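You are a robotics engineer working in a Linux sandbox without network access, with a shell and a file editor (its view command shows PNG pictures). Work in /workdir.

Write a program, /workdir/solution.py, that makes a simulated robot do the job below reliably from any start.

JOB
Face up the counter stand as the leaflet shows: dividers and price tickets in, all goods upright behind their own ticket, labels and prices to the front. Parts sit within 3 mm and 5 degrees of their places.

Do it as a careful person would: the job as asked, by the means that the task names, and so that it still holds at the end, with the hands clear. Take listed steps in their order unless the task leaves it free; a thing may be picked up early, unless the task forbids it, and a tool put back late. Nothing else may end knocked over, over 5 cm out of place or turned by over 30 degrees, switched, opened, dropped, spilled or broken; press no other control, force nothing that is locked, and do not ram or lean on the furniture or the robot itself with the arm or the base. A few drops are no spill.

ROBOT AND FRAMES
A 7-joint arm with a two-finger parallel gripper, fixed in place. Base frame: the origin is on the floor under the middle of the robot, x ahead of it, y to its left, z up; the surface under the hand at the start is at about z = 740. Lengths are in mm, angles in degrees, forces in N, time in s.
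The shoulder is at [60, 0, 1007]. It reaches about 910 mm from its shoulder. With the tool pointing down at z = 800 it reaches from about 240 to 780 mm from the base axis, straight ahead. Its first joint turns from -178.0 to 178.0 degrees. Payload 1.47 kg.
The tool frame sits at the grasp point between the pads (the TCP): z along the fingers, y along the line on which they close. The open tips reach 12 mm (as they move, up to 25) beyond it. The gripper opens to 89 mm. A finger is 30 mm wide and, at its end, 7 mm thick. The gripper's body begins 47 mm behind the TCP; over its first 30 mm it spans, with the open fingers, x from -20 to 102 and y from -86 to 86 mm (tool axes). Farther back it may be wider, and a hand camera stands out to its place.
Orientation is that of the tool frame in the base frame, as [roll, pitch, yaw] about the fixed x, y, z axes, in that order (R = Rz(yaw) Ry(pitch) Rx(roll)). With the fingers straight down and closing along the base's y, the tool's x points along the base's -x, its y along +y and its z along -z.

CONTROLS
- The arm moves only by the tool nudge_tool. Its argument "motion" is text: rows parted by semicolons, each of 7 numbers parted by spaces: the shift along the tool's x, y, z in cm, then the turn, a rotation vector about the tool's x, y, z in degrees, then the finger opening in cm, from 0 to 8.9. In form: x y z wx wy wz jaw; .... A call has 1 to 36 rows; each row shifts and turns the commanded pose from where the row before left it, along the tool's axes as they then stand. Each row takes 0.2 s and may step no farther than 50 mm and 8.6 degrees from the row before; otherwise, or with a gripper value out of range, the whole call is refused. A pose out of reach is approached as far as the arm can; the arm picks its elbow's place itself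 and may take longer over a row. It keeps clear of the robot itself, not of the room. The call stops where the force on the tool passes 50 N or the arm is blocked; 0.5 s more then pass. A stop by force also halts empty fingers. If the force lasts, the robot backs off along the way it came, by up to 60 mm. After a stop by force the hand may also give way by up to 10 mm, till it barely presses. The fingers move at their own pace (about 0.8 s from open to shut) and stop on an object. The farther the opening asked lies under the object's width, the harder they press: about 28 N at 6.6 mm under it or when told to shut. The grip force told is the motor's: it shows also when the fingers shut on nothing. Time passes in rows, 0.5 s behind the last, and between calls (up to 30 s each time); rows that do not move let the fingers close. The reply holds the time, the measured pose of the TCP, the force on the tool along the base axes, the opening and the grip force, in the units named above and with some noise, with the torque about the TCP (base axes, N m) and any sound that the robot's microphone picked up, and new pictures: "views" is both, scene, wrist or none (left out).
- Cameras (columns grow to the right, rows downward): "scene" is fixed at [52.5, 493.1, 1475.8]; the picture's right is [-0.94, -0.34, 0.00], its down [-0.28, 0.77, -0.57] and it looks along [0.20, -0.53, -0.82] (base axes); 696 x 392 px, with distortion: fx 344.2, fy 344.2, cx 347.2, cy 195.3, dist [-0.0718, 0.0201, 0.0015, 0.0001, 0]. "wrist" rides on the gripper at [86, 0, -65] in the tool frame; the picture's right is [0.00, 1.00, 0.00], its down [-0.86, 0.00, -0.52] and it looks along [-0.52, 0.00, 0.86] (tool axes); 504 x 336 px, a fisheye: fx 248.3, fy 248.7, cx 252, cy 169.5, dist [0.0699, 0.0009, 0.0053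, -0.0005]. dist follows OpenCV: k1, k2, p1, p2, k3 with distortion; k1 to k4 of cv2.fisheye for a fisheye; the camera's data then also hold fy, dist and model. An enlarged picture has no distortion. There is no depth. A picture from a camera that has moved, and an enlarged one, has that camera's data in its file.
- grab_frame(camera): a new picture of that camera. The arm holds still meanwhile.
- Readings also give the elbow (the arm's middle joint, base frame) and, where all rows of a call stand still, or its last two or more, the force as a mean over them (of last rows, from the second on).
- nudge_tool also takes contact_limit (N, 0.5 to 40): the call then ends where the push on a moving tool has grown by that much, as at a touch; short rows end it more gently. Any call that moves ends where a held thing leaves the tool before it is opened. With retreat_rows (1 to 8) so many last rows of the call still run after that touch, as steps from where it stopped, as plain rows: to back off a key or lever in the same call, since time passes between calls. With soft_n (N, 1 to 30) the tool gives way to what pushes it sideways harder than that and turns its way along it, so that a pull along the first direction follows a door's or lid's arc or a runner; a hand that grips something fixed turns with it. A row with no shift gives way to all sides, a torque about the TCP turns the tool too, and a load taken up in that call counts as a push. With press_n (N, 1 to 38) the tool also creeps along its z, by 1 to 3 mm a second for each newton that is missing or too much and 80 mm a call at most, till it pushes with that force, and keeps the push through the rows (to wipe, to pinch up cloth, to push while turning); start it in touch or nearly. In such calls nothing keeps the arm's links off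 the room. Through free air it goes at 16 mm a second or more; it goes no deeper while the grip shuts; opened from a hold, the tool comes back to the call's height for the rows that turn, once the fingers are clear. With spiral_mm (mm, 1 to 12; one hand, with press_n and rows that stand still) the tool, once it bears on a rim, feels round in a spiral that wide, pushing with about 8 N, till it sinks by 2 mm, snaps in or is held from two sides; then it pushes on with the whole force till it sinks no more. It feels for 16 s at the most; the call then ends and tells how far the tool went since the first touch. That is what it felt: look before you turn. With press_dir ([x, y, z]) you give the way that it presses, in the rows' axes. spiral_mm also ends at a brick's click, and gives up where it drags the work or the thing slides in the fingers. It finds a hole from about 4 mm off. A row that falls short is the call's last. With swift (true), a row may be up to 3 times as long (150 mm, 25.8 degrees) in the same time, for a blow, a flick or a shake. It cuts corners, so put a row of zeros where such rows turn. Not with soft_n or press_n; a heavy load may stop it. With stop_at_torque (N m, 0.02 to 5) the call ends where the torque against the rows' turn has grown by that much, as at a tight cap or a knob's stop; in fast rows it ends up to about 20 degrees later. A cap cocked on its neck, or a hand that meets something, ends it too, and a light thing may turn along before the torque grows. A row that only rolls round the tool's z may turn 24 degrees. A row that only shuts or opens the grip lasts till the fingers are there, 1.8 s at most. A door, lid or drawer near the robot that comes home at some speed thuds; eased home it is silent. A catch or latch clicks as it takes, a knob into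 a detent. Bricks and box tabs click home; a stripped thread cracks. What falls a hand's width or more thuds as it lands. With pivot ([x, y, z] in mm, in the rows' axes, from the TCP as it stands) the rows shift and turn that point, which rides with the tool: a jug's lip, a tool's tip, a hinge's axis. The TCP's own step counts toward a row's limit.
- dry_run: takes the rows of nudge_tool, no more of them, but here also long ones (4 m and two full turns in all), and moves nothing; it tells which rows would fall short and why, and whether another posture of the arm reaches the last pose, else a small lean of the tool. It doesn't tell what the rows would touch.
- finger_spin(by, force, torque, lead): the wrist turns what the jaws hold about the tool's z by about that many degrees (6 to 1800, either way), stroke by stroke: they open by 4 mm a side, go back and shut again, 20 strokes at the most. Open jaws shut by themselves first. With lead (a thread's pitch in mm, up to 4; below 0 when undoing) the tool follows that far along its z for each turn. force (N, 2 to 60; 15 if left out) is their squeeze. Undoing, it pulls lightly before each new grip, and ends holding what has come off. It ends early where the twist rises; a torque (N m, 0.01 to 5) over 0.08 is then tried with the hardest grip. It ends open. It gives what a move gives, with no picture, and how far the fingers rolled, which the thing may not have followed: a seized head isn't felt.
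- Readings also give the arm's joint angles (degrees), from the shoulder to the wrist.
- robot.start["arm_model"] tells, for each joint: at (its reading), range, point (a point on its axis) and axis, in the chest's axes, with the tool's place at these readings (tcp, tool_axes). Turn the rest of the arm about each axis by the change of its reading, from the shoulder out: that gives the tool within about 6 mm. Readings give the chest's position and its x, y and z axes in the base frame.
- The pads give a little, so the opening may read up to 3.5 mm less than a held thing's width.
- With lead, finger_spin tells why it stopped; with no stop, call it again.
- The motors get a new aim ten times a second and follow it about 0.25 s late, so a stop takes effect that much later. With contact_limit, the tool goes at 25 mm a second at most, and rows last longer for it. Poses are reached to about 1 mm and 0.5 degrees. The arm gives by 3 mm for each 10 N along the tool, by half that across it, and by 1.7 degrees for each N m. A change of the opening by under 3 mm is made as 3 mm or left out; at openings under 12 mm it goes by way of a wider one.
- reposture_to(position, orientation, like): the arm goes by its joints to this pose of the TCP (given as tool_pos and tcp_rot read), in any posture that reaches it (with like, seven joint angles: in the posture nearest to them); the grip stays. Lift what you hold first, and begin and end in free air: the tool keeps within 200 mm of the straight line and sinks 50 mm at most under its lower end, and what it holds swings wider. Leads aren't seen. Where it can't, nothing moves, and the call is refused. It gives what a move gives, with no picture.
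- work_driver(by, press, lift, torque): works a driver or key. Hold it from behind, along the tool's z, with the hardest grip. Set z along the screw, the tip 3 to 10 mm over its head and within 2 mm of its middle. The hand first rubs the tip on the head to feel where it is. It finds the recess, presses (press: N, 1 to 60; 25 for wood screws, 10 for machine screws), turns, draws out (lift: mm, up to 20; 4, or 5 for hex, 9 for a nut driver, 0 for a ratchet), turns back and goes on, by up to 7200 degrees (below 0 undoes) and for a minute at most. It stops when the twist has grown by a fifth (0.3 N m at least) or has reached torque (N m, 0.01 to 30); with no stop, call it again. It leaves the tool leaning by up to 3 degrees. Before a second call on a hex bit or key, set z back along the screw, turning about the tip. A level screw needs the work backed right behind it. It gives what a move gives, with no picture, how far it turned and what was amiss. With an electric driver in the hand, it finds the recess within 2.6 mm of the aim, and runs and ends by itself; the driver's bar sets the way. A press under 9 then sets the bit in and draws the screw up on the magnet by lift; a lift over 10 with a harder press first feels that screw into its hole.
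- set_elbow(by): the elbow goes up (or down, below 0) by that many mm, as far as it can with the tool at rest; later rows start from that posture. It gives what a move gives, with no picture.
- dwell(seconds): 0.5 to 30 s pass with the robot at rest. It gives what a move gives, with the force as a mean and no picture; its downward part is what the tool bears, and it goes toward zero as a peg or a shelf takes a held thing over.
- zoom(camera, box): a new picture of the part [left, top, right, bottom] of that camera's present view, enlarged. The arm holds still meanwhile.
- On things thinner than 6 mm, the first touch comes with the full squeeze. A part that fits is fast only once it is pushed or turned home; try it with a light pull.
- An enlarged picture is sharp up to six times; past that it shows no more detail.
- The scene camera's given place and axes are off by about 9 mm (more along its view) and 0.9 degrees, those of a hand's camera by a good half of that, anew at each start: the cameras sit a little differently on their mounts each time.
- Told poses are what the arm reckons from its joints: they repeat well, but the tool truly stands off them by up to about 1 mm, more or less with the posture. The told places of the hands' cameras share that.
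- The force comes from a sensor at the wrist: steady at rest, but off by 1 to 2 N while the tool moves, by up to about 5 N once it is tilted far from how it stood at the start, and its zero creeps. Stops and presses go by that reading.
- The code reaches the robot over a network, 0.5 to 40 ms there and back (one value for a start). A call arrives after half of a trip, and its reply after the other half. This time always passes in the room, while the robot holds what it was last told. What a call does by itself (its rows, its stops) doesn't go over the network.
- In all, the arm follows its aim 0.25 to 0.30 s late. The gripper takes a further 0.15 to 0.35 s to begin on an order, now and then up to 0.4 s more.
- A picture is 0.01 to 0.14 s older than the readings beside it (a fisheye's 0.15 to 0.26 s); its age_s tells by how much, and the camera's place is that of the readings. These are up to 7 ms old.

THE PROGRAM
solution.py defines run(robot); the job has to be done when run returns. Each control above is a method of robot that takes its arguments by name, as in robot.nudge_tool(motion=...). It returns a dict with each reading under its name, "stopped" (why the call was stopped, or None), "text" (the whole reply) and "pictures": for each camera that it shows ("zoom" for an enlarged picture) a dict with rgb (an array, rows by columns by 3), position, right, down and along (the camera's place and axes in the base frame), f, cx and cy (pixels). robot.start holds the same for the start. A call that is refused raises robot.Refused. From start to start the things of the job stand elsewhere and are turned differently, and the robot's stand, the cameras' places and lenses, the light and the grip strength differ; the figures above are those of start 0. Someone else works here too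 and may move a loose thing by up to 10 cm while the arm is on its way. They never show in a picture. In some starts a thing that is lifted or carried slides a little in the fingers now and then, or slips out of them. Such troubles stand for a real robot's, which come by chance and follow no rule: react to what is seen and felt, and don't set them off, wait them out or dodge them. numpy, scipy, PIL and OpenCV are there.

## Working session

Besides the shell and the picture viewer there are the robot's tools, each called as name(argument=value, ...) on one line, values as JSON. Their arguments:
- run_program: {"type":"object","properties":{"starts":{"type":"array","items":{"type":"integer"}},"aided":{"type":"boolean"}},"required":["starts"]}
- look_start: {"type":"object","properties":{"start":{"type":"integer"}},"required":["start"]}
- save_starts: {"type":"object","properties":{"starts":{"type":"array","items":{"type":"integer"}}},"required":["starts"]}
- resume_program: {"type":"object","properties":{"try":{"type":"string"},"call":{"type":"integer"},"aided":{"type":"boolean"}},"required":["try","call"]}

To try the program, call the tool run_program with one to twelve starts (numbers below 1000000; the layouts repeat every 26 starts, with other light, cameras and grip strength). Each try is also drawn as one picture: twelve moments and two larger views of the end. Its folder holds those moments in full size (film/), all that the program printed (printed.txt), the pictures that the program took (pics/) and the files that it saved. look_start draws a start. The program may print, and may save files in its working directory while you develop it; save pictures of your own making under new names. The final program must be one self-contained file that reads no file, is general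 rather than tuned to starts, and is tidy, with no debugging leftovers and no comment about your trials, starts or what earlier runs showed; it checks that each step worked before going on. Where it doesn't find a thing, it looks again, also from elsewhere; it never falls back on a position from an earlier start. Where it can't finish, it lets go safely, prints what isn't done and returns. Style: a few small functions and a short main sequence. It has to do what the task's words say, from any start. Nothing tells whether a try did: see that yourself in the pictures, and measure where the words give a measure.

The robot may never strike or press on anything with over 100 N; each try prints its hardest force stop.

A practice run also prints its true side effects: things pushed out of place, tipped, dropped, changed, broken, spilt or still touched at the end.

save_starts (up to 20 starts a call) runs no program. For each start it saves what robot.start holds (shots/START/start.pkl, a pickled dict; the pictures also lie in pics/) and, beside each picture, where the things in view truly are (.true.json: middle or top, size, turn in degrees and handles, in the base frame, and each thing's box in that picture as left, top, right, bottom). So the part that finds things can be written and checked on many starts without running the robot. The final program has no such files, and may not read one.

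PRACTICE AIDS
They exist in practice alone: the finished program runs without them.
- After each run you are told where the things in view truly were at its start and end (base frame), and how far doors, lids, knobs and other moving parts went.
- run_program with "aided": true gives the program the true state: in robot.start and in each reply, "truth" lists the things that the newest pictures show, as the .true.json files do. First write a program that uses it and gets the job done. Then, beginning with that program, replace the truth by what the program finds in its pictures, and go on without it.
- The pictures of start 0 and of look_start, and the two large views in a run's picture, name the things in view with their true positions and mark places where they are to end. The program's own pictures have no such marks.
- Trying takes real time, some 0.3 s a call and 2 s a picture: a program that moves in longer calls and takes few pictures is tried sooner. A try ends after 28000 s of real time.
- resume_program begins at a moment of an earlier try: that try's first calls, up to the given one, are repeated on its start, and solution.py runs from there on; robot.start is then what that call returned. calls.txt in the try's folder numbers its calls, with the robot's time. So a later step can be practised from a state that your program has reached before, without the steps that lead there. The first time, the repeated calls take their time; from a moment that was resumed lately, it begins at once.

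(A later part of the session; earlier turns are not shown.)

```bash
cd /workdir; cat dev/src/e_find.py dev/src/f_move.py dev/src/g_survey.py
```

```text
# ---------------------------------------------------------------- finding and measuring

class Thing:
    """A thing of the job and what is known of it."""

    def __init__(self, kind, pose):
        self.kind, self.pose = kind, pose
        self.faced = False
        self.held = False
        self.place = None
        self.views = []

    @property
    def upright(self):
        return self.pose[2, 2] > 0.8

    @property
    def middle(self):
        return put(self.pose, self.kind.middle)

    @property
    def body(self):
        return self.pose, self.kind.solids

    def corners(self, margin):
        """The corners of a box round the thing."""
        points = np.concatenate([solid.hull.points for solid in self.kind.solids])
        return put(self.pose, grid(*zip(points.min(0) - margin, points.max(0) + margin)))


def in_sight(view, points, thing, pose, others):
    """Which of these points of a thing the picture shows."""
    points = put(pose, points)
    return (view.inside(view.pixels(points), 5) & ~hidden(points, view.eye, [(pose, thing.kind.solids)], -0.3)
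            & ~hidden(points, view.eye, others, 0.5)
            & ~hidden(points, view.eye, [(view.tool, fingers(view.gap))], 0 if thing.held else 4))


def edges_in_sight(thing, others, view, pose):
    edges = thing.kind.edges(put(inverse(pose), view.eye), thing.faced)
    if isinstance(thing.kind, Plate) and thing.upright:
        edges = edges[put(pose, edges[:, :3])[:, 2] > TABLE + RACK]
        alike = [body for body in others if body[1] is thing.kind.solids]
        edges[hidden(3 * put(pose, edges[:, :3]) - 2 * view.eye, view.eye, alike, 0), 9:] = ANY
    return edges[in_sight(view, edges[:, :3], thing, pose, others)]


def faces_in_sight(thing, view, others):
    faces = thing.kind.faces
    ray = unit(put(inverse(thing.pose), view.eye) - faces[:, :3])
    facing = (ray * faces[:, 3:]).sum(1) > np.maximum(0.45 * np.linalg.norm(ray[:, :2], axis=1), 0.15)
    return faces[facing & in_sight(view, faces[:, :3], thing, thing.pose, others), :3]


def read_print(thing, view, others):
    """Turn the thing about its axis so that its labels or its price lie as in the picture, if that is clear."""
    points, turns = faces_in_sight(thing, view, others), np.array(thing.kind.turns)
    if len(turns) < 2 or len(points) < 120:
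        return
    seen = sample(view.log, view.pixels(put(thing.pose, points)))
    seen -= seen.mean(0)
    misfits = []
    for angle in turns:
        painted = thing.kind.paint(put(turn(Z, -angle), points))
        painted = painted - painted.mean(0)
        contrast = np.clip((seen * painted).sum() / ((painted ** 2).sum() + 1e-6), 0.35, 1.3)
        rest = seen - contrast * painted
        misfits.append((rest ** 2).mean() + 3 * (chroma(rest) ** 2).mean())
    misfits = np.array(misfits)
    best = turns[misfits.argmin()]
    rival = misfits[np.abs(wrap(turns - best)) > 40].min()
    if rival > (1.5 if thing.faced and abs(wrap(best)) > 40 else 1.1) * misfits.min():
        thing.pose, thing.faced = thing.pose @ turn(Z, best), True


def fit(thing, views, others, axes, spread):
    """Move the thing, within a spread along and about these axes, to where its edges are. Returns their support.

    Edges close by are taken unless those farther off bear it out clearly better."""
    start = inverse(axes) @ thing.pose
    near, far = (align(functools.partial(edges_in_sight, thing, others), views,
                       lambda step: [axes @ small(step) @ start] * len(views), spread, reach)
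                 for reach in (0, max(1.3 * max(spread[:3]), spread[4])))
    step, support = far if far[1] > near[1] + 0.05 else near
    thing.pose = axes @ small(step) @ start
    return support


def measure_resting(thing, views, others, reach):
    """Measure a thing that rests within `reach` mm of where it is thought to be. Returns the support."""
    axes = flat(*thing.middle, heading(thing.pose[:3, 0 if thing.upright else 2]))
    if thing.place and isinstance(thing.kind, Plate):
        return fit(thing, views, others, axes, (1, 1, reach, reach / 2, 1.5, 0.7))
    rolls = 0.01 if thing.upright or not thing.faced else 6
    turns = 0.01 if isinstance(thing.kind, Good) and thing.upright and not thing.faced else min(reach + 2, 8)
    height = 0.3 if isinstance(thing.kind, Plate) else reach / 3
    return fit(thing, views, others, axes, (reach, reach, height, rolls, 0.01, turns))


def colour_map(view, kind, white, bodies):
    """For each pixel its colour and how much it stands out as the kind's; NaN on the bodies and the fingers."""
    wanted, shown = chroma(kind.colour), chroma(view.log - white)
    along = shown @ unit(wanted)
    aside = np.linalg.norm(shown - along[..., None] * unit(wanted), axis=2) / (0.3 * np.abs(along) + 0.03)
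    like = np.clip(2.5 * along / np.linalg.norm(wanted) - 0.5, 0, 1) / (1 + aside ** 4) * view.standing_out
    if isinstance(kind, Plate):
        like = ndimage.maximum_filter(like, 2 * round(view.f[0] / 250) + 1)
    mask = np.pad(np.zeros(view.size[::-1] - 2, np.uint8), 1, constant_values=1)
    for pose, solids in [(view.tool, fingers(view.gap))] + bodies:
        for solid in solids:
            pixels = view.pixels(put(pose, solid.skin(20)))
            if view.inside(pixels).any():
                cv2.fillConvexPoly(mask, cv2.convexHull(np.clip(pixels, -4000, 4000).astype(np.int32)), 1)
    return np.where(cv2.dilate(mask, None)[..., None], np.nan, np.dstack([view.log, like])).astype(np.float32)


def known_mean(values, doubt):
    """The mean over the first and last axes of the values that are known, drawn toward zero where few are."""
    return np.nansum(values, (0, -1)) / (np.isfinite(values).sum((0, -1)) + doubt * values.shape[-1])


def likeness(maps, spots, inner, outer, coloured):
    """How well the pictures show a pattern, coloured within and different without, at each spot."""
    within, differs = np.full((2, len(maps), len(spots), len(inner)), np.nan)
    for k, (view, image) in enumerate(maps):
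        near = view.inside(view.pixels(spots + inner.mean(0)), -40)
        inside, outside = (sample(image, view.pixels(spots[near, None] + points)) for points in (inner, outer))
        contrast = np.minimum(np.linalg.norm((inside - outside)[..., :3], axis=2) / 0.4, 1)
        within[k, near] = inside[..., 3]
        differs[k, near] = np.where(coloured, 1 - outside[..., 3] * (1 - 0.7 * contrast), contrast)
    return known_mean(within[..., coloured], 0.4) * known_mean(differs, 0.05) ** 2


def guesses(kind, maps):
    """Poses at which the pictures show the kind's colour in the kind's shape, with a score, the best first."""
    area = grid(np.arange(-300, 950, 4), np.arange(-900, 900, 4), [TABLE])
    area = area[np.hypot(area[:, 0] - 60, area[:, 1]) < 880]
    scores, poses = [], []
    for rest in kind.rests:
        inner, outer, coloured = kind.pattern(rest)
        inner, outer = put(rest, inner), put(rest, outer)
        key = inner[coloured].mean(0)
        shown = known_mean(np.array([sample(image, view.pixels(area + key[2] * Z))[:, 3:] for view, image in maps]), 0.4)
        order = np.argsort(-shown)[:4000]
        spots = area[order[shown[order] > 0.2]]
        for yaw in [0] if isinstance(kind, Good) and rest[2, 2] > 0.9 else range(0, 360, 4):
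            turned = turn(Z, yaw) @ frame(-key * (1, 1, 0))
            scores.append(likeness(maps, spots, put(turned, inner), put(turned, outer), coloured))
            poses.append(np.tile(turned @ rest, (len(spots), 1, 1)))
            poses[-1][:, :3, 3] += spots
    scores, poses = np.concatenate(scores), np.concatenate(poses)
    marks = put_each(poses, kind.marks)
    while len(scores) and scores.max() > 0.08:
        best = scores.argmax()
        yield scores[best], poses[best]
        scores[np.linalg.norm(marks - marks[best], axis=2).max(1) < 20] = 0


def find(kind, views, white, known, reach=8):
    """The likeliest thing of a kind that the pictures show besides the known things, and its merit."""
    alike = [thing.body for thing in known if unit(chroma(thing.kind.colour)) @ unit(chroma(kind.colour)) > 0.9]
    bodies = [thing.body for thing in known]
    maps = [(view, colour_map(view, kind, white, alike)) for view in views]
    best = (0.0, None)
    for score, pose in itertools.islice(guesses(kind, maps), 7):
        thing = Thing(kind, pose)
        merit = score ** 2 * measure_resting(thing, views, bodies, reach) * (1 if thing.upright else 0.65)
        if merit > best[0] and clearance(put(thing.pose, kind.marks)[None], bodies)[0] > 5:
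            best = (merit, thing)
    return best


FOUND = 0.07
SEEN = 0.5
# ---------------------------------------------------------------- moving among the things

CLUTTER = 150.0  # Things that are no part of the job are taken to be no higher than this above the counter.


def raised(pose, height):
    return frame(height * Z) @ pose


class Counter:
    """What is known of the things on the counter, and safe moves among them."""

    def __init__(self, robot):
        self.arm = Arm(robot)
        self.things = []
        self.stand = Thing(STAND, frame(TABLE * Z))
        self.white = np.zeros(3)
        self.in_hand = None
        self.spots = []

    @property
    def held(self):
        return next((thing for thing in self.things if thing.held), None)

    @property
    def ceiling(self):
        """The height above the counter over which the way is free, also when something has been moved."""
        return max([CLUTTER] + [thing.corners(0)[:, 2].max() - TABLE for thing in self.things if thing.place])

    def of_kind(self, kind):
        return [thing for thing in self.things if thing.kind is kind]

    def set_stand(self, pose):
        """Take the stand, with all that is in it, to be at this pose."""
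        for thing in self.things:
            if thing.place and not thing.held:
                thing.pose = pose @ inverse(self.stand.pose) @ thing.pose
        self.stand.pose = pose

    def bodies(self, *apart_from):
        return [thing.body for thing in self.things if thing not in apart_from and not thing.held]

    def load(self):
        """Points on the hand and on what it holds, in the tool's axes."""
        carried = [put(self.in_hand, solid.skin(10)) for solid in self.held.kind.solids] if self.held else []
        return np.concatenate([hand_points(self.arm.gap)] + carried)

    def room(self, tools, points, floor, *apart_from):
        """For each pose of the tool, the least distance of its points from the things and from a floor."""
        points = put_each(np.asarray(tools), points)
        return np.minimum(clearance(points, self.bodies(*apart_from)), points[..., 2].min(1) - TABLE - floor)

    def hover(self, tool, least, floor=20):
        """The pose at least so far above this one at which the hand and its load are well clear."""
        poses = [raised(tool, height) for height in np.arange(least, 260, 10)]
        room = self.room(poses, self.load(), floor)
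        return poses[np.minimum(room, 15).argmax()]

    def stations(self, joints):
        """Postures above this one, and drawn in toward the robot, that have everything over the clutter."""
        kinematics = self.arm.kinematics
        pose = kinematics.forward(joints[None])[0][0]
        rise = max(0, TABLE + self.ceiling + 25 - put(pose, self.load())[:, 2].min())
        inward = -toward(heading(pose[:3, 3] - kinematics.shoulder))
        shifts = [(rise + up) * Z + back * inward for back in (0, 50, 110) for up in (0, 50, 100)]
        postures, usable = kinematics.solve([frame(shift) @ pose for shift in shifts], joints)
        return sorted(zip(np.linalg.norm(shifts, axis=1)[usable], map(tuple, postures[usable])))

    def leg_room(self, start, end, floor):
        path = np.linspace(start, end, 3 + int(np.abs(np.subtract(end, start)) @ (4, 4, 2, 3, 2, 2, 1) / 10))
        return self.room(self.arm.kinematics.forward(path)[0], self.load()[::2], floor).min()

    def route(self, goal):
        """Postures that lead up, over everything and down to a posture."""
        start = self.arm.joints
        ends = [[(length, via) for length, via in self.stations(end)
                 if self.leg_room(end, via, 0) > min(6, self.leg_room(end, end, 0) - 2)] for end in (start, goal)]
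        pairs = sorted(itertools.product(*ends), key=lambda pair: pair[0][0] + pair[1][0])
        for needed in (14, 5):
            for (_, first), (_, second) in pairs:
                if self.leg_room(first, second, self.ceiling - 14) > needed:
                    return np.array([first, second, goal])
        raise Trouble("no clear way")

    def travel(self, goal):
        """Take the tool to a pose in free air."""
        arm = self.arm
        distance, angle = apart(arm.pose, goal)
        joints, usable = arm.kinematics.solve(goal, arm.joints)
        if (distance < 120 and angle < 25 and usable[0] and strain(joints)[0] < strain(arm.joints[None])[0] + 1
                and self.leg_room(arm.joints, joints[0], 0) > min(6, self.leg_room(arm.joints, arm.joints, 0) - 2)):
            if not arm.glide(goal):
                raise Trouble(f"a move was stopped: {arm.reading['stopped']}")
            return
        joints, usable = arm.kinematics.solve(goal)
        if not usable[0]:
            raise Trouble("a pose is out of reach")
        route = self.route(joints[0])
        for posture, following in itertools.pairwise(route):
            if min(np.abs(posture - arm.joints).max(), np.abs(posture - following).max()) > 0.5:
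                arm.swing(posture)
        arm.swing(route[-1])
        arm.send([])

    def go_and_look(self, target, side, distance, lean=0, subject=None):
        """Take the camera to where it sees a point from about this side, and the subject hidden the least."""
        options = grid(range(-180, 180, 15), (-35, -20, -8, 5, 18, 30), (0, 50))
        poses = np.array([look_pose(target, side + way, tilt, distance + more) for way, tilt, more in options])
        joints, usable = self.arm.kinematics.solve(poses)
        cost = np.abs(options - (0, lean, 0)) @ (1 / 20, 1 / 15, 1 / 30) + strain(joints)
        cost[~usable | (self.room(poses, self.load()[::3], CLUTTER - 10) < 25)] = np.inf
        if not np.isfinite(cost).any():
            raise Trouble("no place to look from")
        best = np.argsort(cost)[:min(25, np.isfinite(cost).sum())]
        if subject:
            points = put(subject.pose, subject.kind.faces[::9, :3])
            cost[best] += [6 * hidden(points, put(pose, CAMERA[:3, 3]), self.bodies(subject), 2).mean()
                           for pose in poses[best]]
        self.travel(poses[best[cost[best].argmin()]])
# ---------------------------------------------------------------- the first look round

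def white_of(views):
    """The colour that white has in these pictures."""
    pixels = np.concatenate([view.log.reshape(-1, 3) for view in views])
    least = pixels.min(1)
    return chroma(np.median(pixels[least >= np.percentile(least, 98)], 0))


def sweep(counter, bearings):
    """Pictures of the counter from high up, at these bearings from the robot."""
    views = []
    for bearing in bearings:
        spot = counter.arm.kinematics.shoulder * (1, 1, 0) + 340 * toward(bearing) + (TABLE + 330) * Z
        counter.travel(hand_pose(spot, bearing, -47))
        views.append(counter.arm.snap())
    return views


def look_round(counter, middle, radius, sides, distance=340):
    """Pictures of a patch of the counter from several sides; side 0 is the one away from the robot."""
    views = []
    for side in sides:
        counter.go_and_look(middle, heading(middle - counter.arm.kinematics.shoulder) + side, distance, 5)
        views.append(counter.arm.snap(middle + radius * toward(np.arange(0, 360, 30))))
    return views


def calibrate(counter):
    """Learn how the camera sits on the hand by looking at the stand from all round. Returns the pictures."""
    arm, stand = counter.arm, counter.stand
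    views, seen = [], []
    for side, lean in ((180, -20), (75, 0), (25, 12), (-25, -20), (-75, 0)):
        counter.go_and_look(stand.middle, heading(-stand.pose[:3, 1]) + side, 290, lean)
        views.append(arm.snap(stand.corners(5)))
        alone = Thing(STAND, stand.pose)
        if fit(alone, views[-1:], [], stand.pose, (12, 12, 6, 1, 1, 3)) < SEEN:
            raise Trouble("the stand is not where it was seen")
        seen.append(alone.pose)

    def poses_for(state):
        return [view.camera @ inverse(view.camera @ small(state[6:])) @ stand.pose @ small(state[:6]) for view in views]

    def misfit(state):
        steps = [step_between(a, b) * (1, 1, 0.5, 2, 2, 2) for a, b in zip(seen, poses_for(state))]
        return np.r_[np.ravel(steps), state * (0, 0, 0.5, 9, 9, 0, 0.05, 0.05, 0.05, 0.3, 0.3, 0.3)]

    rough = optimize.least_squares(misfit, np.zeros(12), loss="soft_l1").x
    fine, support = align(functools.partial(edges_in_sight, stand, []), views,
                          lambda state: poses_for(rough + state), (5, 5, 1, 0.1, 0.1, 1, 5, 5, 5, 1, 1, 1), 2)
    if support < 0.75:
        raise Trouble("the pictures of the stand do not agree")
    stand.pose = stand.pose @ small((rough + fine)[:6])
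    arm.mount = arm.mount @ small((rough + fine)[6:])
    return views


def find_stand(counter, views):
    """Set the stand where the best of these pictures shows it."""
    merit, seen = max((find(STAND, [view], counter.white, [], 18) for view in views), key=lambda pair: pair[0])
    if merit < FOUND:
        raise Trouble("the stand was not found")
    counter.set_stand(flat(*seen.pose[:2, 3], counter.stand.pose[2, 3], heading(seen.pose[:3, 0])))


def add_missing(counter, kinds, views):
    """Add the things of these kinds that the job lacks, as far as the pictures show them."""
    for kind in kinds:
        for _ in range(sum(place.kind is kind for place in PLACES) - len(counter.of_kind(kind))):
            merit, thing = find(kind, views, counter.white, counter.things)
            if merit > FOUND:
                counter.things.append(thing)


def survey(counter):
    """Find the stand, learn the camera's place, and find all that is to go in."""
    wide = sweep(counter, (-15, 18, 51, 84))
    counter.white = white_of(wide)
    find_stand(counter, wide)
    counter.things = [counter.stand]
    near = calibrate(counter)
    for view in wide + near:
        view.camera = view.told @ counter.arm.mount
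    front = put(counter.stand.pose, (0, -70, 30))
    close = look_round(counter, front, 190, (-140, 140, 0))
    add_missing(counter, GOODS[::-1] + [DIVIDER], wide + close)
    add_missing(counter, TICKETS, near + close)
```

```bash
cd /workdir; cat dev/src/h_hand.py dev/src/i_job.py
```

```text
# ---------------------------------------------------------------- close looks

def measure(counter, thing, view, reach):
    """Measure a resting thing in a new picture, along with the last ones if it has not moved. Tells if it is there."""
    others = counter.bodies(thing) + ([counter.held.body] if counter.held else [])
    before = thing.pose
    if measure_resting(thing, [view], others, reach) < SEEN:
        thing.pose = before
        return False
    earlier = [old for old in thing.views if old is not view and apart(before, thing.pose)[0] < 4]
    thing.views = earlier[-1:] + [view]
    if len(thing.views) > 1:
        measure_resting(thing, thing.views, others, 3)
    return True


def measure_stand(counter, view, reach=8):
    """Measure the stand in a picture."""
    seen = Thing(STAND, counter.stand.pose)
    others = counter.bodies(counter.stand) + ([counter.held.body] if counter.held else [])
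    if fit(seen, [view], others, seen.pose, (reach, reach, 0.01, 0.01, 0.01, reach / 3)) < SEEN - 0.1:
        raise Lost(counter.stand)
    counter.set_stand(seen.pose)


def measure_held(counter, view, slides):
    """Measure how the held thing sits in the fingers, where it may have slid down and swung. Tells if it is seen."""
    thing, tool = counter.held, counter.arm.pose
    axes = flat(*put(tool, (tip_reach(view.gap) - 9) * Z), heading(tool[:3, 1]) - 90)
    rolls = 4 if isinstance(thing.kind, Good) else 0.5
    for spread in ((1, 1, 9, 1, 4.5, rolls), (5, 1, 14, 1, 12, rolls)) if slides else ((2, 1, 0.3, 1, 0.5, rolls),):
        thing.pose = tool @ counter.in_hand
        if fit(thing, [view], counter.bodies(), axes, spread) > SEEN + 0.1:
            counter.in_hand = inverse(tool) @ thing.pose
            return True
    thing.pose = tool @ counter.in_hand
    return False


def sides_to_look_from(counter, thing):
    if thing.place:
        front = heading(-counter.stand.pose[:3, 1])
        return front + np.array((60, -60, 35, -35) if thing.kind is DIVIDER else (0, 25, -25, 0))
    if isinstance(thing.kind, Plate):
        return heading(thing.pose[:3, 0]) + np.array((20, 170, -40, 140) if thing.kind.price else (50, -130, 130, -50))
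    return heading(thing.middle - counter.arm.kinematics.shoulder) + np.array((0, 150, -100, 70))


def inspect(counter, thing):
    """Look closely at a thing till its place and the way that it faces are known."""
    misses = 0
    for side in sides_to_look_from(counter, thing):
        counter.go_and_look(thing.middle, side, 230, 15, thing)
        if thing.place:
            measure_stand(counter, counter.arm.snap(counter.stand.corners(0)))
        view = counter.arm.snap(thing.corners(15))
        if measure(counter, thing, view, 8):
            read_print(thing, view, counter.bodies(thing))
            if len(thing.kind.turns) == 1 or thing.faced and measure(counter, thing, view, 2):
                return
        elif (misses := misses + 1) == 2:
            break
    raise Lost(thing)


# ---------------------------------------------------------------- choosing a grip

Move = collections.namedtuple("Move", "grip width place goal")
SLACK = 12  # The fingers open so much wider than what they take or leave.


def awkwardness(counter, thing, poses, grips):
    """The cost of coming down on the thing, at each pose with its grip; infinite where that cannot be done."""
    kinematics = counter.arm.kinematics
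    tools, widths = poses @ np.array([grip.pose for grip in grips]), np.array([grip.width for grip in grips])
    costs = np.where(tools[:, 2, 2] < -0.55, 0.0, np.inf)
    if np.isfinite(costs).any():
        joints, usable = kinematics.solve(tools[costs == 0])
        above, clear = kinematics.solve(raised(tools[costs == 0], 70), joints)
        costs[costs == 0] = np.where(usable & clear, np.maximum(strain(joints), strain(above)), np.inf)
    known = spatial.ConvexHull(np.concatenate([other.corners(25)[:, :2] for other in counter.things]
                                              + [[kinematics.shoulder[:2]]])).equations
    for width in set(widths[np.isfinite(costs)]):
        some, points = np.isfinite(costs) & (widths == width), hand_points(round(width + SLACK))
        room = np.min([counter.room(raised(tools[some], up), points, 5, thing) for up in (0, 20, 45)], 0)
        points = put_each(tools[some], points[::5])
        astray = np.minimum((points[..., :2] @ known[:, :2].T + known[:, 2]).max(2), TABLE + CLUTTER - points[..., 2])
        costs[some] += np.where(room > 1.5, np.maximum(8 - room, 0) / 1.5 + np.maximum(astray.max(1), 0) / 6, np.inf)
    return costs


def plan(counter, thing, place):
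    """The easiest move of a thing to its place, or else to a free spot from which it can be moved there."""
    grips = thing.kind.grips
    taking = awkwardness(counter, thing, thing.pose, grips) + [grip.cost for grip in grips]
    leaving = awkwardness(counter, thing, counter.stand.pose @ place.pose, grips)
    best = np.argmin(taking + leaving)
    if np.isfinite(taking + leaving)[best] and (thing.upright or not counter.spots):
        return Move(grips[best].pose, grips[best].width, place, None)
    free = [spot for spot in counter.spots if clearance(np.array([[spot + 30 * Z]]), counter.bodies(thing))[0] > 35]
    options = [(k, flat(*spot, yaw)) for k in np.argsort(taking)[:6] if np.isfinite(taking[k])
               for spot in free for yaw in range(0, 360, 20)] if isinstance(thing.kind, Good) else []
    if options:
        costs = awkwardness(counter, thing, np.array([goal for _, goal in options]), [grips[k] for k, _ in options])
        costs += [taking[k] for k, _ in options]
        for index in np.argsort(costs)[:min(12, np.isfinite(costs).sum())]:
            k, goal = options[index]
            if np.isfinite(awkwardness(counter, thing, goal, grips) + leaving).any():
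                return Move(grips[k].pose, grips[k].width, None, goal)
    raise Trouble(f"no grip takes the {thing.kind.name} to its place")


# ---------------------------------------------------------------- taking and leaving

def lower(arm, tool, limit):
    """Go over a pose and down to it, the last bit slowly. Returns how far above it a touch stopped the tool."""
    height = arm.pose[2, 3] - tool[2, 3]
    if height < 8 or arm.glide(raised(tool, height), raised(tool, 6), stride=5, contact_limit=limit):
        arm.glide(tool, stride=1.5, contact_limit=limit)
    return arm.pose[2, 3] - tool[2, 3] if arm.reading["stopped"] else 0.0


def rise(counter):
    """Go straight up till the hand and its load are clear."""
    clear = counter.hover(counter.arm.pose, 0)
    if apart(clear, counter.arm.pose)[0] > 1:
        counter.arm.glide(clear, stride=12)


def take(counter, thing, move):
    arm = counter.arm
    arm.set_jaw(move.width + SLACK)
    counter.travel(counter.hover(thing.pose @ move.grip, 35))
    if not measure(counter, thing, arm.snap(thing.corners(12)), 5):
        raise Lost(thing)
    if lower(arm, thing.pose @ move.grip, 5) > 1:
        raise Trouble(f"the fingers met something at the {thing.kind.name}")
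    arm.set_jaw(0)
    if isinstance(thing.kind, Good) and thing.upright and not thing.place:
        counter.spots.append(thing.pose[:3, 3])
    off_centre = step_between(arm.pose, thing.pose @ move.grip) * (1, 0, 1, 0, 1, 0)
    counter.in_hand = small(off_centre) @ inverse(move.grip)
    thing.held, thing.views, thing.place = True, [], None
    check_hold(counter, slides=False)
    if arm.glide(raised(arm.pose, 25), stride=5):
        rise(counter)
    check_hold(counter)


def feel_hold(counter):
    """Make sure that the fingers do not shut on nothing."""
    arm, thing = counter.arm, counter.held
    if arm.reading["stopped"]:
        arm.set_jaw(0)
    thing.pose = arm.pose @ counter.in_hand
    if arm.reading["finger_gap"] < 1.5:
        thing.held = False
        raise Lost(thing)


def check_hold(counter, extra=(), slides=True):
    """Measure the held thing in a picture that also shows some more points, and return the picture."""
    feel_hold(counter)
    view = counter.arm.snap(np.concatenate([counter.held.corners(10), *extra]))
    measure_held(counter, view, slides)
    return view


def leave(counter, move):
    """Set the held thing down at the move's place or goal, looking before each leg of the way in."""
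    arm, thing = counter.arm, counter.held

    def goal():
        return counter.stand.pose @ move.place.pose if move.place else move.goal

    def tool(offset):
        return goal() @ offset @ inverse(counter.in_hand)

    counter.travel(counter.hover(tool(thing.kind.way_in[0]), 0, 120 if move.place else 20))
    for offset in thing.kind.way_in:
        view = check_hold(counter, [put(goal(), grid((-70, 70), (-70, 70), [0]))])
        if move.place:
            measure_stand(counter, view, 5)
        short = lower(arm, tool(offset), 7)
        if short > (5 if offset is thing.kind.way_in[-1] else 0):
            raise Trouble(f"the {thing.kind.name} met something on its way in")
    arm.set_jaw(move.width + SLACK - 2)
    thing.pose, thing.held, thing.place = goal(), False, move.place
    rise(counter)
# ---------------------------------------------------------------- the job

def search(counter, lost):
    """Look round for a thing that has been moved or dropped, first where it was and then everywhere."""
    views = look_round(counter, lost.middle * (1, 1, 0) + (TABLE + 30) * Z, 190, (0, 130, -130))
    if lost is counter.stand:
        find_stand(counter, views)
        counter.go_and_look(lost.middle, heading(-lost.pose[:3, 1]), 300)
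        measure_stand(counter, counter.arm.snap(lost.corners(20)), 15)
        return
    counter.things.remove(lost)
    add_missing(counter, [lost.kind], views)


def sits(counter, thing, place):
    middle = frame(thing.kind.middle)
    distance, angle = apart(counter.stand.pose @ place.pose @ middle, thing.pose @ middle)
    return distance < 2.2 and angle < 3.5


def choose(counter, place):
    """The thing for a place: the one that is there, else the nearest, and an upright one before one that lies."""
    goal = put(counter.stand.pose, place.pose[:3, 3])
    things = [thing for thing in counter.of_kind(place.kind) if thing.place in (None, place)]
    if not things:
        raise Trouble(f"no {place.kind.name} was found")
    return min(things, key=lambda thing: np.linalg.norm(thing.middle - goal) + 500 * (not thing.upright))


def fill(counter, place):
    """Bring a thing of the right kind to a place and see that it sits there. Tells whether it does."""
    lost = move = None
    for _ in range(10):
        try:
            if counter.held:
                feel_hold(counter)
            rise(counter)
            if lost:
                thing, lost = lost, None
                search(counter, thing)
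            if not counter.held:
                thing = choose(counter, place)
                inspect(counter, thing)
                if sits(counter, thing, place):
                    thing.place = place
                    return True
                move = plan(counter, thing, place)
                take(counter, thing, move)
            leave(counter, move)
        except Trouble as trouble:
            print(f"{place.name}: {trouble}")
            lost = getattr(trouble, "thing", None)
    return False
```

```bash
cd /workdir; cat dev/rec.py dev/spy.py dev/x9.py dev/xr.py dev/ed.py dev/vw.py
```

```text
import pickle, time, traceback
class Rec:
    """development wrapper: records pictures and truth"""
    def __init__(s,robot):
        s.r=robot; s.start=robot.start; s.Refused=robot.Refused; s.log=[]; s.last=robot.start; s.tag=''; s.n=0; s.truth={}; s.t0=time.time()
        s.note(robot.start)
    def note(s,r):
        if 'finger_gap' in r: s.last=r
        tr=r.get('truth')
        if tr is not None: tr=tr['things'] if isinstance(tr,dict) else tr; s.tr=tr
        for k,p in r.get('pictures',{}).items():
            p=dict(p); p.update(tag=s.tag,truth=tr,gap=s.last['finger_gap'],cam=k,call=s.n,clock=s.last['clock']); s.log.append(p)
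    def __getattr__(s,name):
        f=getattr(s.r,name)
        def call(**kw):
            r=f(**kw); s.n+=1; s.note(r)
            if r.get('stopped') and 'changed by as much' not in r['stopped']: say('STOP',name,r['stopped'][:150])
            for l in r['text'].split('\n'):
                if 'sound' in l.lower() or 'heard' in l.lower(): say('SOUND',l[:150])
            return r
        return call
    def save(s):
        import cv2
        for p in s.log:
            if 'rgb' in p: p['jpg']=cv2.imencode('.png',p.pop('rgb'))[1]
        pickle.dump(s.log,open('log.pkl','wb'))
# development only: logs what the program measures beside the truth
_LOG=open('log.txt','w'); _C=[None]; _R=[None]
np.set_printoptions(precision=1,suppress=True,linewidth=200)
def say(*a): print(f'{_R[0].last["clock"]:6.0f} #{_R[0].n:<4d} p{len(_R[0].log)-1:<4d}',*a,file=_LOG,flush=True)
def _centre(th):
    P=np.concatenate([s.hull.points for s in th.kind.solids]); return put(th.pose,(P.min(0)+P.max(0))/2)
def _vs(th):
    T=[t for t in getattr(_R[0],'tr',[]) if all(x in t['name'] for x in th.kind.name.split())]
    if not T: return ''
    t=min(T,key=lambda t:np.linalg.norm(_centre(th)-t['centre'])); yaw=t['yaw']-90*('ticket' in th.kind.name)
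    d=(_centre(th)-t['centre'])@turn(Z,yaw)[:3,:3]
    return f"err {d} yaw {wrap(heading(th.pose[:3,0])-yaw):.1f} tilt {np.degrees(np.arccos(min(1,th.pose[2,2]))):.1f}/{t['tilt']}"
_sup=[]
def _wrap(name,after):
    f=globals()[name]
    def g(*a,**k):
        if name not in ('fit',): _sup.clear()
        if name in ('measure','measure_stand','measure_held'): _snap(name,a,k)
        try: r=f(*a,**k)
        except Trouble as t:
            if name!='fit': say('!!',name,t,_s())
            raise
        after(r,*a); return r
    globals()[name]=g
_vi=View.__init__
def _init(s,*a): _vi(s,*a); s.n=len(_R[0].log)-1
View.__init__=_init
def _snap(name,a,k):
    c=a[0]; args=[('thing',c.things.index(x)) if isinstance(x,Thing) else ('view',x.n) if isinstance(x,View) else x for x in a[1:]]
    _R[0].log[-1].setdefault('calls',[]).append(dict(name=name,args=args,kw=k,in_hand=c.in_hand,tool=c.arm.pose,
        things=[(t.kind.name,t.pose.copy(),t.faced,t.held,PLACES.index(t.place) if t.place else None,[v.n for v in t.views]) for t in c.things]))
def _note(th): _R[0].log[-1].setdefault('fits',[]).append((th.kind.name,th.pose.copy(),th.held,th.faced))
def _s(): return ' '.join(f'{x:.2f}' for x in _sup)
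_wrap('fit',lambda r,*a:_sup.append(r))
_wrap('measure',lambda r,c,th,*a:(say('  measure',th.kind.name,r,_s(),'faced'*th.faced,_vs(th)),_note(th)))
_wrap('measure_stand',lambda r,c,*a:(say('  stand',_s(),_vs(c.stand)),_note(c.stand)))
_mv=[None]
def _held(r,c,*a):
    th=c.held or _mv[1]; say('  held',r,_s(),'gap',_R[0].last['finger_gap'],'slid',step_between(np.eye(4),c.in_hand@_mv[0].grip),_vs(th)); _note(th)
_wrap('measure_held',_held)
def _plan(r,c,th,place): _mv[:]=[r,th]; say('PLAN',place.name,'direct' if r.place else 'stage','lean',round(np.degrees(np.arccos(min(1,-r.grip[2,2])))),'side',round(heading(r.grip[:3,0])))
_wrap('plan',_plan)
_wrap('lower',lambda r,arm,tool,*a:say('  lower',round(r,1),'off',(arm.pose[:3,3]-tool[:3,3])@tool[:3,:3],step_between(tool,arm.pose)[3:],'F',arm.force,(arm.reading['stopped'] or '')[:60]))
def _sits(r,c,th,place):
    if th.place: say('SITS',place.name,r,step_between(c.stand.pose@place.pose,th.pose))
_wrap('sits',_sits)
def _fromtruth(counter,kinds,views):
    T=[]
    for p in _R[0].log:
        for t in p['truth'] or []:
            if not any(t['name']==u['name'] and np.linalg.norm(np.subtract(t['centre'],u['centre']))<10 for u in T): T.append(t)
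    for kind in kinds:
        for t in T:
            if all(x in t['name'] for x in kind.name.split()):
                P=np.concatenate([s.hull.points for s in kind.solids]); R=turn(Z,t['yaw']-90*('ticket' in kind.name)) if isinstance(kind,Plate) else np.eye(4)
                if t['tilt']>45: R=turn(Z,t['yaw'])@turn(X,90)
                counter.things.append(Thing(kind,frame(np.add(t['centre'],(2,-2,0)))@R@frame(-(P.min(0)+P.max(0))/2)))

for _n in ('take','leave','inspect'): _wrap(_n,lambda *a:None)
_wrap('search',lambda r,c,th:say('SEARCHED',th.kind.name,[(t.middle.round(),t.upright) for t in c.of_kind(th.kind)]))
_real=add_missing; add_missing=_fromtruth
def run(robot):
    robot=Rec(robot); _R[0]=robot; c=Counter(robot)
    try:
        survey(c); robot.log[0]['mount']=c.arm.mount
        globals()['add_missing']=_real
        for place in PLACES:
            if not fill(c,place): break
    except Exception: print(traceback.format_exc()[-600:])
    robot.save()
# restores the state of a logged moment (development only)
KN={k.name:k for k in [STAND,DIVIDER]+TICKETS+GOODS}
def restore(robot,path,i):
    L=pickle.load(open(path,'rb')); s=L[i]['calls'][-1]
    st=dict(pickle.load(open('/workdir/shots/0/start.pkl','rb')))
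    if 'pictures' not in robot.start or 'wrist' not in robot.start['pictures']: robot.start['pictures']=robot.r.grab_frame(camera='wrist')['pictures']
    c=Counter(robot); c.arm.mount=L[0]['mount']; c.in_hand=s['in_hand']
    for name,pose,faced,held,pl,_ in s['things']:
        t=Thing(KN[name],pose); t.faced,t.held,t.place=faced,held,PLACES[pl] if pl is not None else None; c.things.append(t)
    c.stand=c.things[0]
    return c
def run(robot):
    robot=Rec(robot); _R[0]=robot
    c=restore(robot,'/workdir/runs/024_start30/log.pkl',106); arm=c.arm; th=c.held
    def tell(w):
        robot.grab_frame(camera='scene'); print(w,arm.pose[:3,3],arm.reading['finger_gap'],arm.force,[(t['centre'],t['yaw'],t['tilt']) for t in robot.tr if 'soy sauce bottle' in t['name']][-1:],arm.joints)
    tell('down'); arm.jaw=0
    arm.set_jaw(39.8); tell('open')
    th.pose,th.held,th.place=c.stand.pose@PLACES[10].pose,False,PLACES[10]
    rise(c); tell('risen')
    sw=arm.swing
    def swing(j): sw(j); tell('swing')
    arm.swing=swing
    c.go_and_look(th.middle,sides_to_look_from(c,th)[0],230,15,th); tell('look')
    robot.save()
def sub(p,a,b):
    p='/workdir/dev/'+p; s=open(p).read(); assert a in s,(p,a); open(p,'w').write(s.replace(a,b))
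def between(p,a,b,new):
    p='/workdir/dev/'+p; s=open(p).read(); i=s.index(a); j=s.index(b,i) if b else len(s); open(p,'w').write(s[:i]+new+s[j:])
# python vw.py run start p1 p2 ... : pictures with the fitted edges
from dl import *
KN={k.name:k for k in [STAND,DIVIDER]+TICKETS+GOODS}
def things_of(p):
    out={}
    for name,pose,held,faced in p.get('fits',[]):
        th=Thing(KN[name],pose); th.held,th.faced=held,faced; out[name]=th
    return list(out.values())
def overlay(L,i,k=1.25):
    p=L[i]; v=View(p,L[0].get('mount',np.eye(4)),round(p['gap'])); T=things_of(p); im=draw(v,np.zeros((0,3)),k=k)
    for th in T:
        E=edges_in_sight(th,[o.body for o in T if o is not th],v,th.pose)
        for u in v.pixels(put(th.pose,E[:,:3])): cv2.circle(im,tuple(int(round(((c+.5)*k-.5)*16)) for c in u),12,(0,0,255) if th.kind is STAND else (255,0,255),-1,cv2.LINE_AA,4)
    return im
if __name__=='__main__':
    L=load(int(sys.argv[1]),sys.argv[2]); I=list(map(int,sys.argv[3:])); n=len(I)
    mont([overlay(L,i,1.25 if n<7 else 0.95) for i in I],min(n,3) if n<7 else 4,'/workdir/dev/a.png',1,I)
```

```bash
cd /workdir; ls runs | tail -8; cat runs/025*/printed.txt | head -20; grep -n "p10[3-9]\|p11[0-2]" runs/024_start30/log.txt; cat dev/dl.py; sed -n 1,5p runs/024_start30/calls.txt | cut -c1-300
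```

```text
021_start27
022_start27
023_start27
023_start30
024_start27
024_start30
024_start31
025_start30
down [572.8 315.4 949.6] 29.5 [-0.1  0.1 -2.6] [([573.0, 315.0, 872.0], -92.0, 0)] [ 31.7  26.4   0.   84.5  -0.4  68.8 118.8]
open [572.7 315.5 948.9] 40.0 [-0.1  0.2 -2.2] [([579.0, 315.0, 872.0], -92.0, 0)] [ 31.7  26.5   0.   84.5  -0.3  68.8 118.7]
risen [572.2 315.2 988.2] 40.0 [-0.3  0.3 -3.4] [([581.0, 315.0, 911.0], -92.0, 4)] [ 31.7  25.5   0.   79.5  -0.3  74.8 118.7]
swing [195.5 480.3 996.2] 40.0 [-0.3  0.2 -0.3] [([583.0, 311.0, 872.0], -88.0, 0)] [ 67.8   4.3   6.7 107.1  -0.7  68.2  68.7]
swing [ 519.2  315.8 1056.9] 40.0 [ 0.2  0.2 -0.3] [([583.0, 311.0, 872.0], -88.0, 0)] [ -25.2   62.4  110.8   96.6  -77.4  101.7 -102.8]
Traceback (most recent call last):
  File "solution.py", line 509, in swing
    self.reading = self.robot.reposture_to(
                   ~~~~~~~~~~~~~~~~~~~~~~~^
  File "solution.py", line 1350, in call
    r=f(**kw); s.n+=1; s.note(r)
177:   634 #415  p103    held True 0.83 gap 29.9 slid [-0.1 -0.8 -0.5 -0.4 -0.2 -1.5] err [-1.1  0.7 -0.4] yaw 1.9 tilt 0.5/0
178:   638 #418  p104    held True 0.83 gap 29.9 slid [-0.2 -0.3 -0.3 -0.1  0.5 -0.5] err [-0.5  0.6 -0.8] yaw 0.9 tilt 0.6/0
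179:   647 #424  p105    held True 0.72 gap 29.5 slid [ 0.6 -0.5 -0.  -0.2  0.4  4.7] err [ 0.4  0.3 -0.6] yaw 0.5 tilt 0.1/1
180:   647 #424  p105    stand 0.91 err [ 1.3 -0.5  0.5] yaw 0.2 tilt 0.1/0
181:   653 #426  p105    lower 0.0 off [-0.6  0.3 -0.1] [-0.2 -0.1  0.3] F [ 0.1  0.2 -2.9] 
182:   653 #427  p106    held True 0.74 gap 29.5 slid [ 1.3 -0.3 -0.8 -0.4 -0.   4.1] err [ 0.3 -0.  -0.4] yaw 0.5 tilt 0.6/0
183:   653 #427  p106    stand 0.97 err [ 1.  -0.9  0.5] yaw 0.1 tilt 0.1/0
184:   657 #429  p106    lower 0.0 off [ 0.2 -0.2 -0.7] [0.  0.1 0.1] F [-0.1  0.1 -2.6] 
185:   668 #435  p107    stand 0.76 err [ 1.5 -1.6  0.5] yaw 0.0 tilt 0.1/0
186:   668 #436  p108    measure soy sauce bottle True 0.71 faced err [ 0.3 -1.6  1.1] yaw -22.1 tilt 0.1/0
187:   668 #436  p108    measure soy sauce bottle True 0.76 faced err [ 0.3 -1.6  1.1] yaw -20.6 tilt 0.1/0
188:   668 #436  p108  SITS back soy sauce bottle False [-8.3  5.3  1.3  0.  -0.   1.3]
189:   668 #436  p108  PLAN back soy sauce bottle direct lean 0 side -165
190:   675 #440  p109    measure soy sauce bottle True 0.61 0.69 faced err [ 0.4 -0.7 -0.2] yaw -19.9 tilt 0.1/0
191:   680 #442  p109    lower 0.0 off [0.4 0.3 0.7] [ 0.2  0.1 -0.1] F [-0.1  0.1  0.1] 
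192:   683 #444  p110    held True 0.66 gap 29.5 slid [-0.1 -1.1 -0.6 -0.6 -0.   0.7] err [ 0.1 -1.3 -0.2] yaw -20.5 tilt 0.2/0
193:   687 #447  p111    held True 0.66 gap 29.5 slid [ 0.1 -0.9 -0.8 -0.4 -0.3 -0.5] err [ 0.1 -1.3  0.2] yaw -19.3 tilt 0.3/0
194:   688 #449  p112    held True 0.63 gap 29.5 slid [-0.  -0.7 -0.8 -0.5 -0.2 -5.8] err [ 0.3 -1.   0.3] yaw -13.9 tilt 0.5/1
195:   688 #449  p112    stand 0.78 err [ 1.8 -0.9  0.5] yaw 0.2 tilt 0.1/0
196:   694 #451  p112    lower 0.0 off [ 0.1 -0.1 -0.1] [-0.1 -0.1  0.2] F [ 0.1  0.3 -3.1] 
import glob,pickle,sys,os,time,json
for _f in sorted(glob.glob('/workdir/dev/src/*.py')):
    exec(compile(open(_f).read(),_f,'exec'))
from mont import mont,load,bgr
np.set_printoptions(precision=2,suppress=True,linewidth=170)
def draw(v,P,col=(0,0,255),im=None,k=2):
    if im is None:
        im=np.clip(v.rgb[...,::-1]*235/np.percentile(v.rgb,99),0,255).astype(np.uint8)
        im=cv2.resize(im,None,fx=k,fy=k,interpolation=cv2.INTER_CUBIC)
    if len(P):
        uv=v.pixels(P) if P.shape[1]==3 else P
        for u in uv:
            if np.abs(u).max()<5000: cv2.circle(im,tuple(int(round(((c+.5)*k-.5)*16)) for c in u),18,col,-1,cv2.LINE_AA,4)
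    return im
_vi=View.__init__
def _init(self,p,m,g): _vi(self,p,m,g); self.rgb=p['rgb'].astype(np.float32)
View.__init__=_init
1 2.3 s reposture_to
2 4.6 s reposture_to
3 5.5 s nudge_tool
4 5.5 s grab_frame
5 7.0 s reposture_to
```

```bash
cd /workdir; grep -n "PLAN\|SITS\|!!" runs/024_start30/log.txt | cut -c1-150; grep -n "PLAN\|SITS\|!!" runs/024_start31/log.txt | cut -c1-150| tail -22; sed -n 425,432p runs/024_start30/calls.txt; python dev/vw.py 24 30 103 105 106 108
```

```text
2:    62 #42   p14   PLAN divider 1 direct lean 0 side -90
4:    71 #48   p15   !! take the divider is not where it was 0.03
7:    94 #61   p19   PLAN divider 1 direct lean 0 side -90
20:   146 #91   p26   SITS divider 1 True [ 0.6 -0.8 -1.1 -0.6 -0.7  0.1]
22:   152 #95   p27   PLAN divider 2 direct lean 0 side -90
35:   204 #125  p34   SITS divider 2 True [ 0.  -0.6 -1.3 -0.8 -0.8 -0.1]
37:   210 #129  p35   PLAN divider 3 direct lean 0 side 90
50:   252 #159  p42   SITS divider 3 True [ 0.6 -0.7 -1.5 -0.8 -0.8  0.2]
53:   260 #163  p43   PLAN soy sauce ticket direct lean 0 side -90
67:   303 #193  p50   SITS soy sauce ticket True [-0.4  0.5 -1.  -0.5 -0.1 -0.1]
71:   314 #201  p52   PLAN vinegar ticket direct lean 0 side -90
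85:   359 #232  p59   SITS vinegar ticket True [-0.7 -1.2 -0.6 -0.5  0.9 -0.4]
88:   362 #236  p60   PLAN sugar ticket direct lean 0 side -90
102:   406 #266  p67   SITS sugar ticket True [-0.4 -0.8 -0.9 -0.2  0.1 -0.3]
105:   408 #268  p68   PLAN salt ticket direct lean 0 side -90
119:   450 #298  p75   SITS salt ticket True [-0.8 -1.1 -0.5 -0.1  1.  -0.3]
122:   456 #302  p76   PLAN back sugar jar direct lean 0 side -30
136:   506 #331  p83   SITS back sugar jar True [-1.1 -0.7  0.6  0.  -0.   0.3]
140:   519 #340  p85   PLAN back salt jar direct lean 0 side 45
154:   567 #370  p92   SITS back salt jar True [ 1.   0.2  0.3  0.  -0.   1.1]
157:   574 #374  p93   PLAN back vinegar bottle direct lean 11 side -135
171:   612 #401  p100  SITS back vinegar bottle True [-0.1 -0.4 -0.4 -0.   0.  -0.2]
174:   618 #405  p101  PLAN back soy sauce bottle direct lean 0 side 0
188:   668 #436  p108  SITS back soy sauce bottle False [-8.3  5.3  1.3  0.  -0.   1.3]
189:   668 #436  p108  PLAN back soy sauce bottle direct lean 0 side -165
203:   706 #461  p115  SITS back soy sauce bottle False [-0.1 -0.7  1.4 -0.   0.  -4. ]
204:   706 #461  p115  PLAN back soy sauce bottle direct lean 0 side -165
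218:   743 #486  p122  SITS back soy sauce bottle False [ 0.7 -1.7  1.5 -0.   0.  -6.8]
219:   743 #486  p122  PLAN back soy sauce bottle direct lean 0 side -165
233:   780 #511  p129  SITS back soy sauce bottle False [ 1.7 -1.2  1.2  0.  -0.  13.5]
234:   780 #511  p129  PLAN back soy sauce bottle direct lean 0 side 0
248:   823 #535  p136  SITS back soy sauce bottle True [ 0.  -1.2  1.3  0.   0.   0.2]
252:   838 #546  p138  PLAN front sugar jar direct lean 0 side 105
266:   887 #578  p145  SITS front sugar jar False [ 1.8 -0.9  0.2 -0.   0.  -4.1]
267:   887 #578  p145  PLAN front sugar jar direct lean 0 side -105
281:   927 #603  p152  SITS front sugar jar True [ 0.2  0.3  0.2  0.  -0.   0.6]
285:   942 #614  p154  PLAN front salt jar direct lean 22 side -135
290:   966 #628  p157  !! leave the arm refused a move: it found no way there; nothing moved 
291:   966 #628  p157  !! leave the arm refused a move: it found no way there; nothing moved 
292:   966 #628  p157  !! leave the arm refused a move: it found no way there; nothing moved 
293:   966 #628  p157  !! leave the arm refused a move: it found no way there; nothing moved 
294:   966 #628  p157  !! leave the arm refused a move: it found no way there; nothing moved 
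295:   966 #628  p157  !! leave the arm refused a move: it found no way there; nothing moved 
296:   966 #628  p157  !! leave the arm refused a move: it found no way there; nothing moved 
297:   966 #628  p157  !! leave the arm refused a move: it found no way there; nothing moved 
298:   966 #628  p157  !! leave the arm refused a move: it found no way there; nothing moved 
299:   966 #628  p157  !! leave the arm refused a move: it found no way there; nothing moved 
164:   584 #377  p93   SITS back vinegar bottle True [-1.   1.2 -0.3  0.  -0.   0.3]
167:   592 #382  p94   PLAN back soy sauce bottle direct lean 0 side -120
181:   637 #412  p101  SITS back soy sauce bottle False [-8.5 -3.1 -0.   0.   0.  -8. ]
182:   637 #412  p101  PLAN back soy sauce bottle direct lean 0 side 180
196:   676 #437  p108  SITS back soy sauce bottle True [-0.2 -0.9 -0.2  0.   0.  -1.6]
200:   691 #448  p110  PLAN front sugar jar direct lean 0 side 75
214:   742 #479  p117  SITS front sugar jar False [-1.3  2.1  0.2  0.  -0.   2.9]
215:   742 #479  p117  PLAN front sugar jar direct lean 0 side 75
229:   791 #507  p124  SITS front sugar jar False [-2.3  0.8  0.1  0.  -0.   3.3]
230:   791 #507  p124  PLAN front sugar jar direct lean 0 side 75
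244:   840 #535  p131  SITS front sugar jar True [ 0.8 -0.2  0.   0.  -0.   0.7]
248:   855 #546  p133  PLAN front salt jar direct lean 22 side -135
253:   881 #560  p136  !! leave the arm refused a move: it found no way there; nothing moved 
254:   881 #560  p136  !! leave the arm refused a move: it found no way there; nothing moved 
255:   881 #560  p136  !! leave the arm refused a move: it found no way there; nothing moved 
256:   881 #560  p136  !! leave the arm refused a move: it found no way there; nothing moved 
257:   881 #560  p136  !! leave the arm refused a move: it found no way there; nothing moved 
258:   881 #560  p136  !! leave the arm refused a move: it found no way there; nothing moved 
259:   881 #560  p136  !! leave the arm refused a move: it found no way there; nothing moved 
260:   881 #560  p136  !! leave the arm refused a move: it found no way there; nothing moved 
261:   881 #560  p136  !! leave the arm refused a move: it found no way there; nothing moved 
262:   881 #560  p136  !! leave the arm refused a move: it found no way there; nothing moved 
425 651.3 s nudge_tool
426 653.1 s nudge_tool
427 653.1 s zoom
428 655.0 s nudge_tool
429 657.0 s nudge_tool
430 658.9 s nudge_tool
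431 660.7 s nudge_tool
432 661.9 s reposture_to
```

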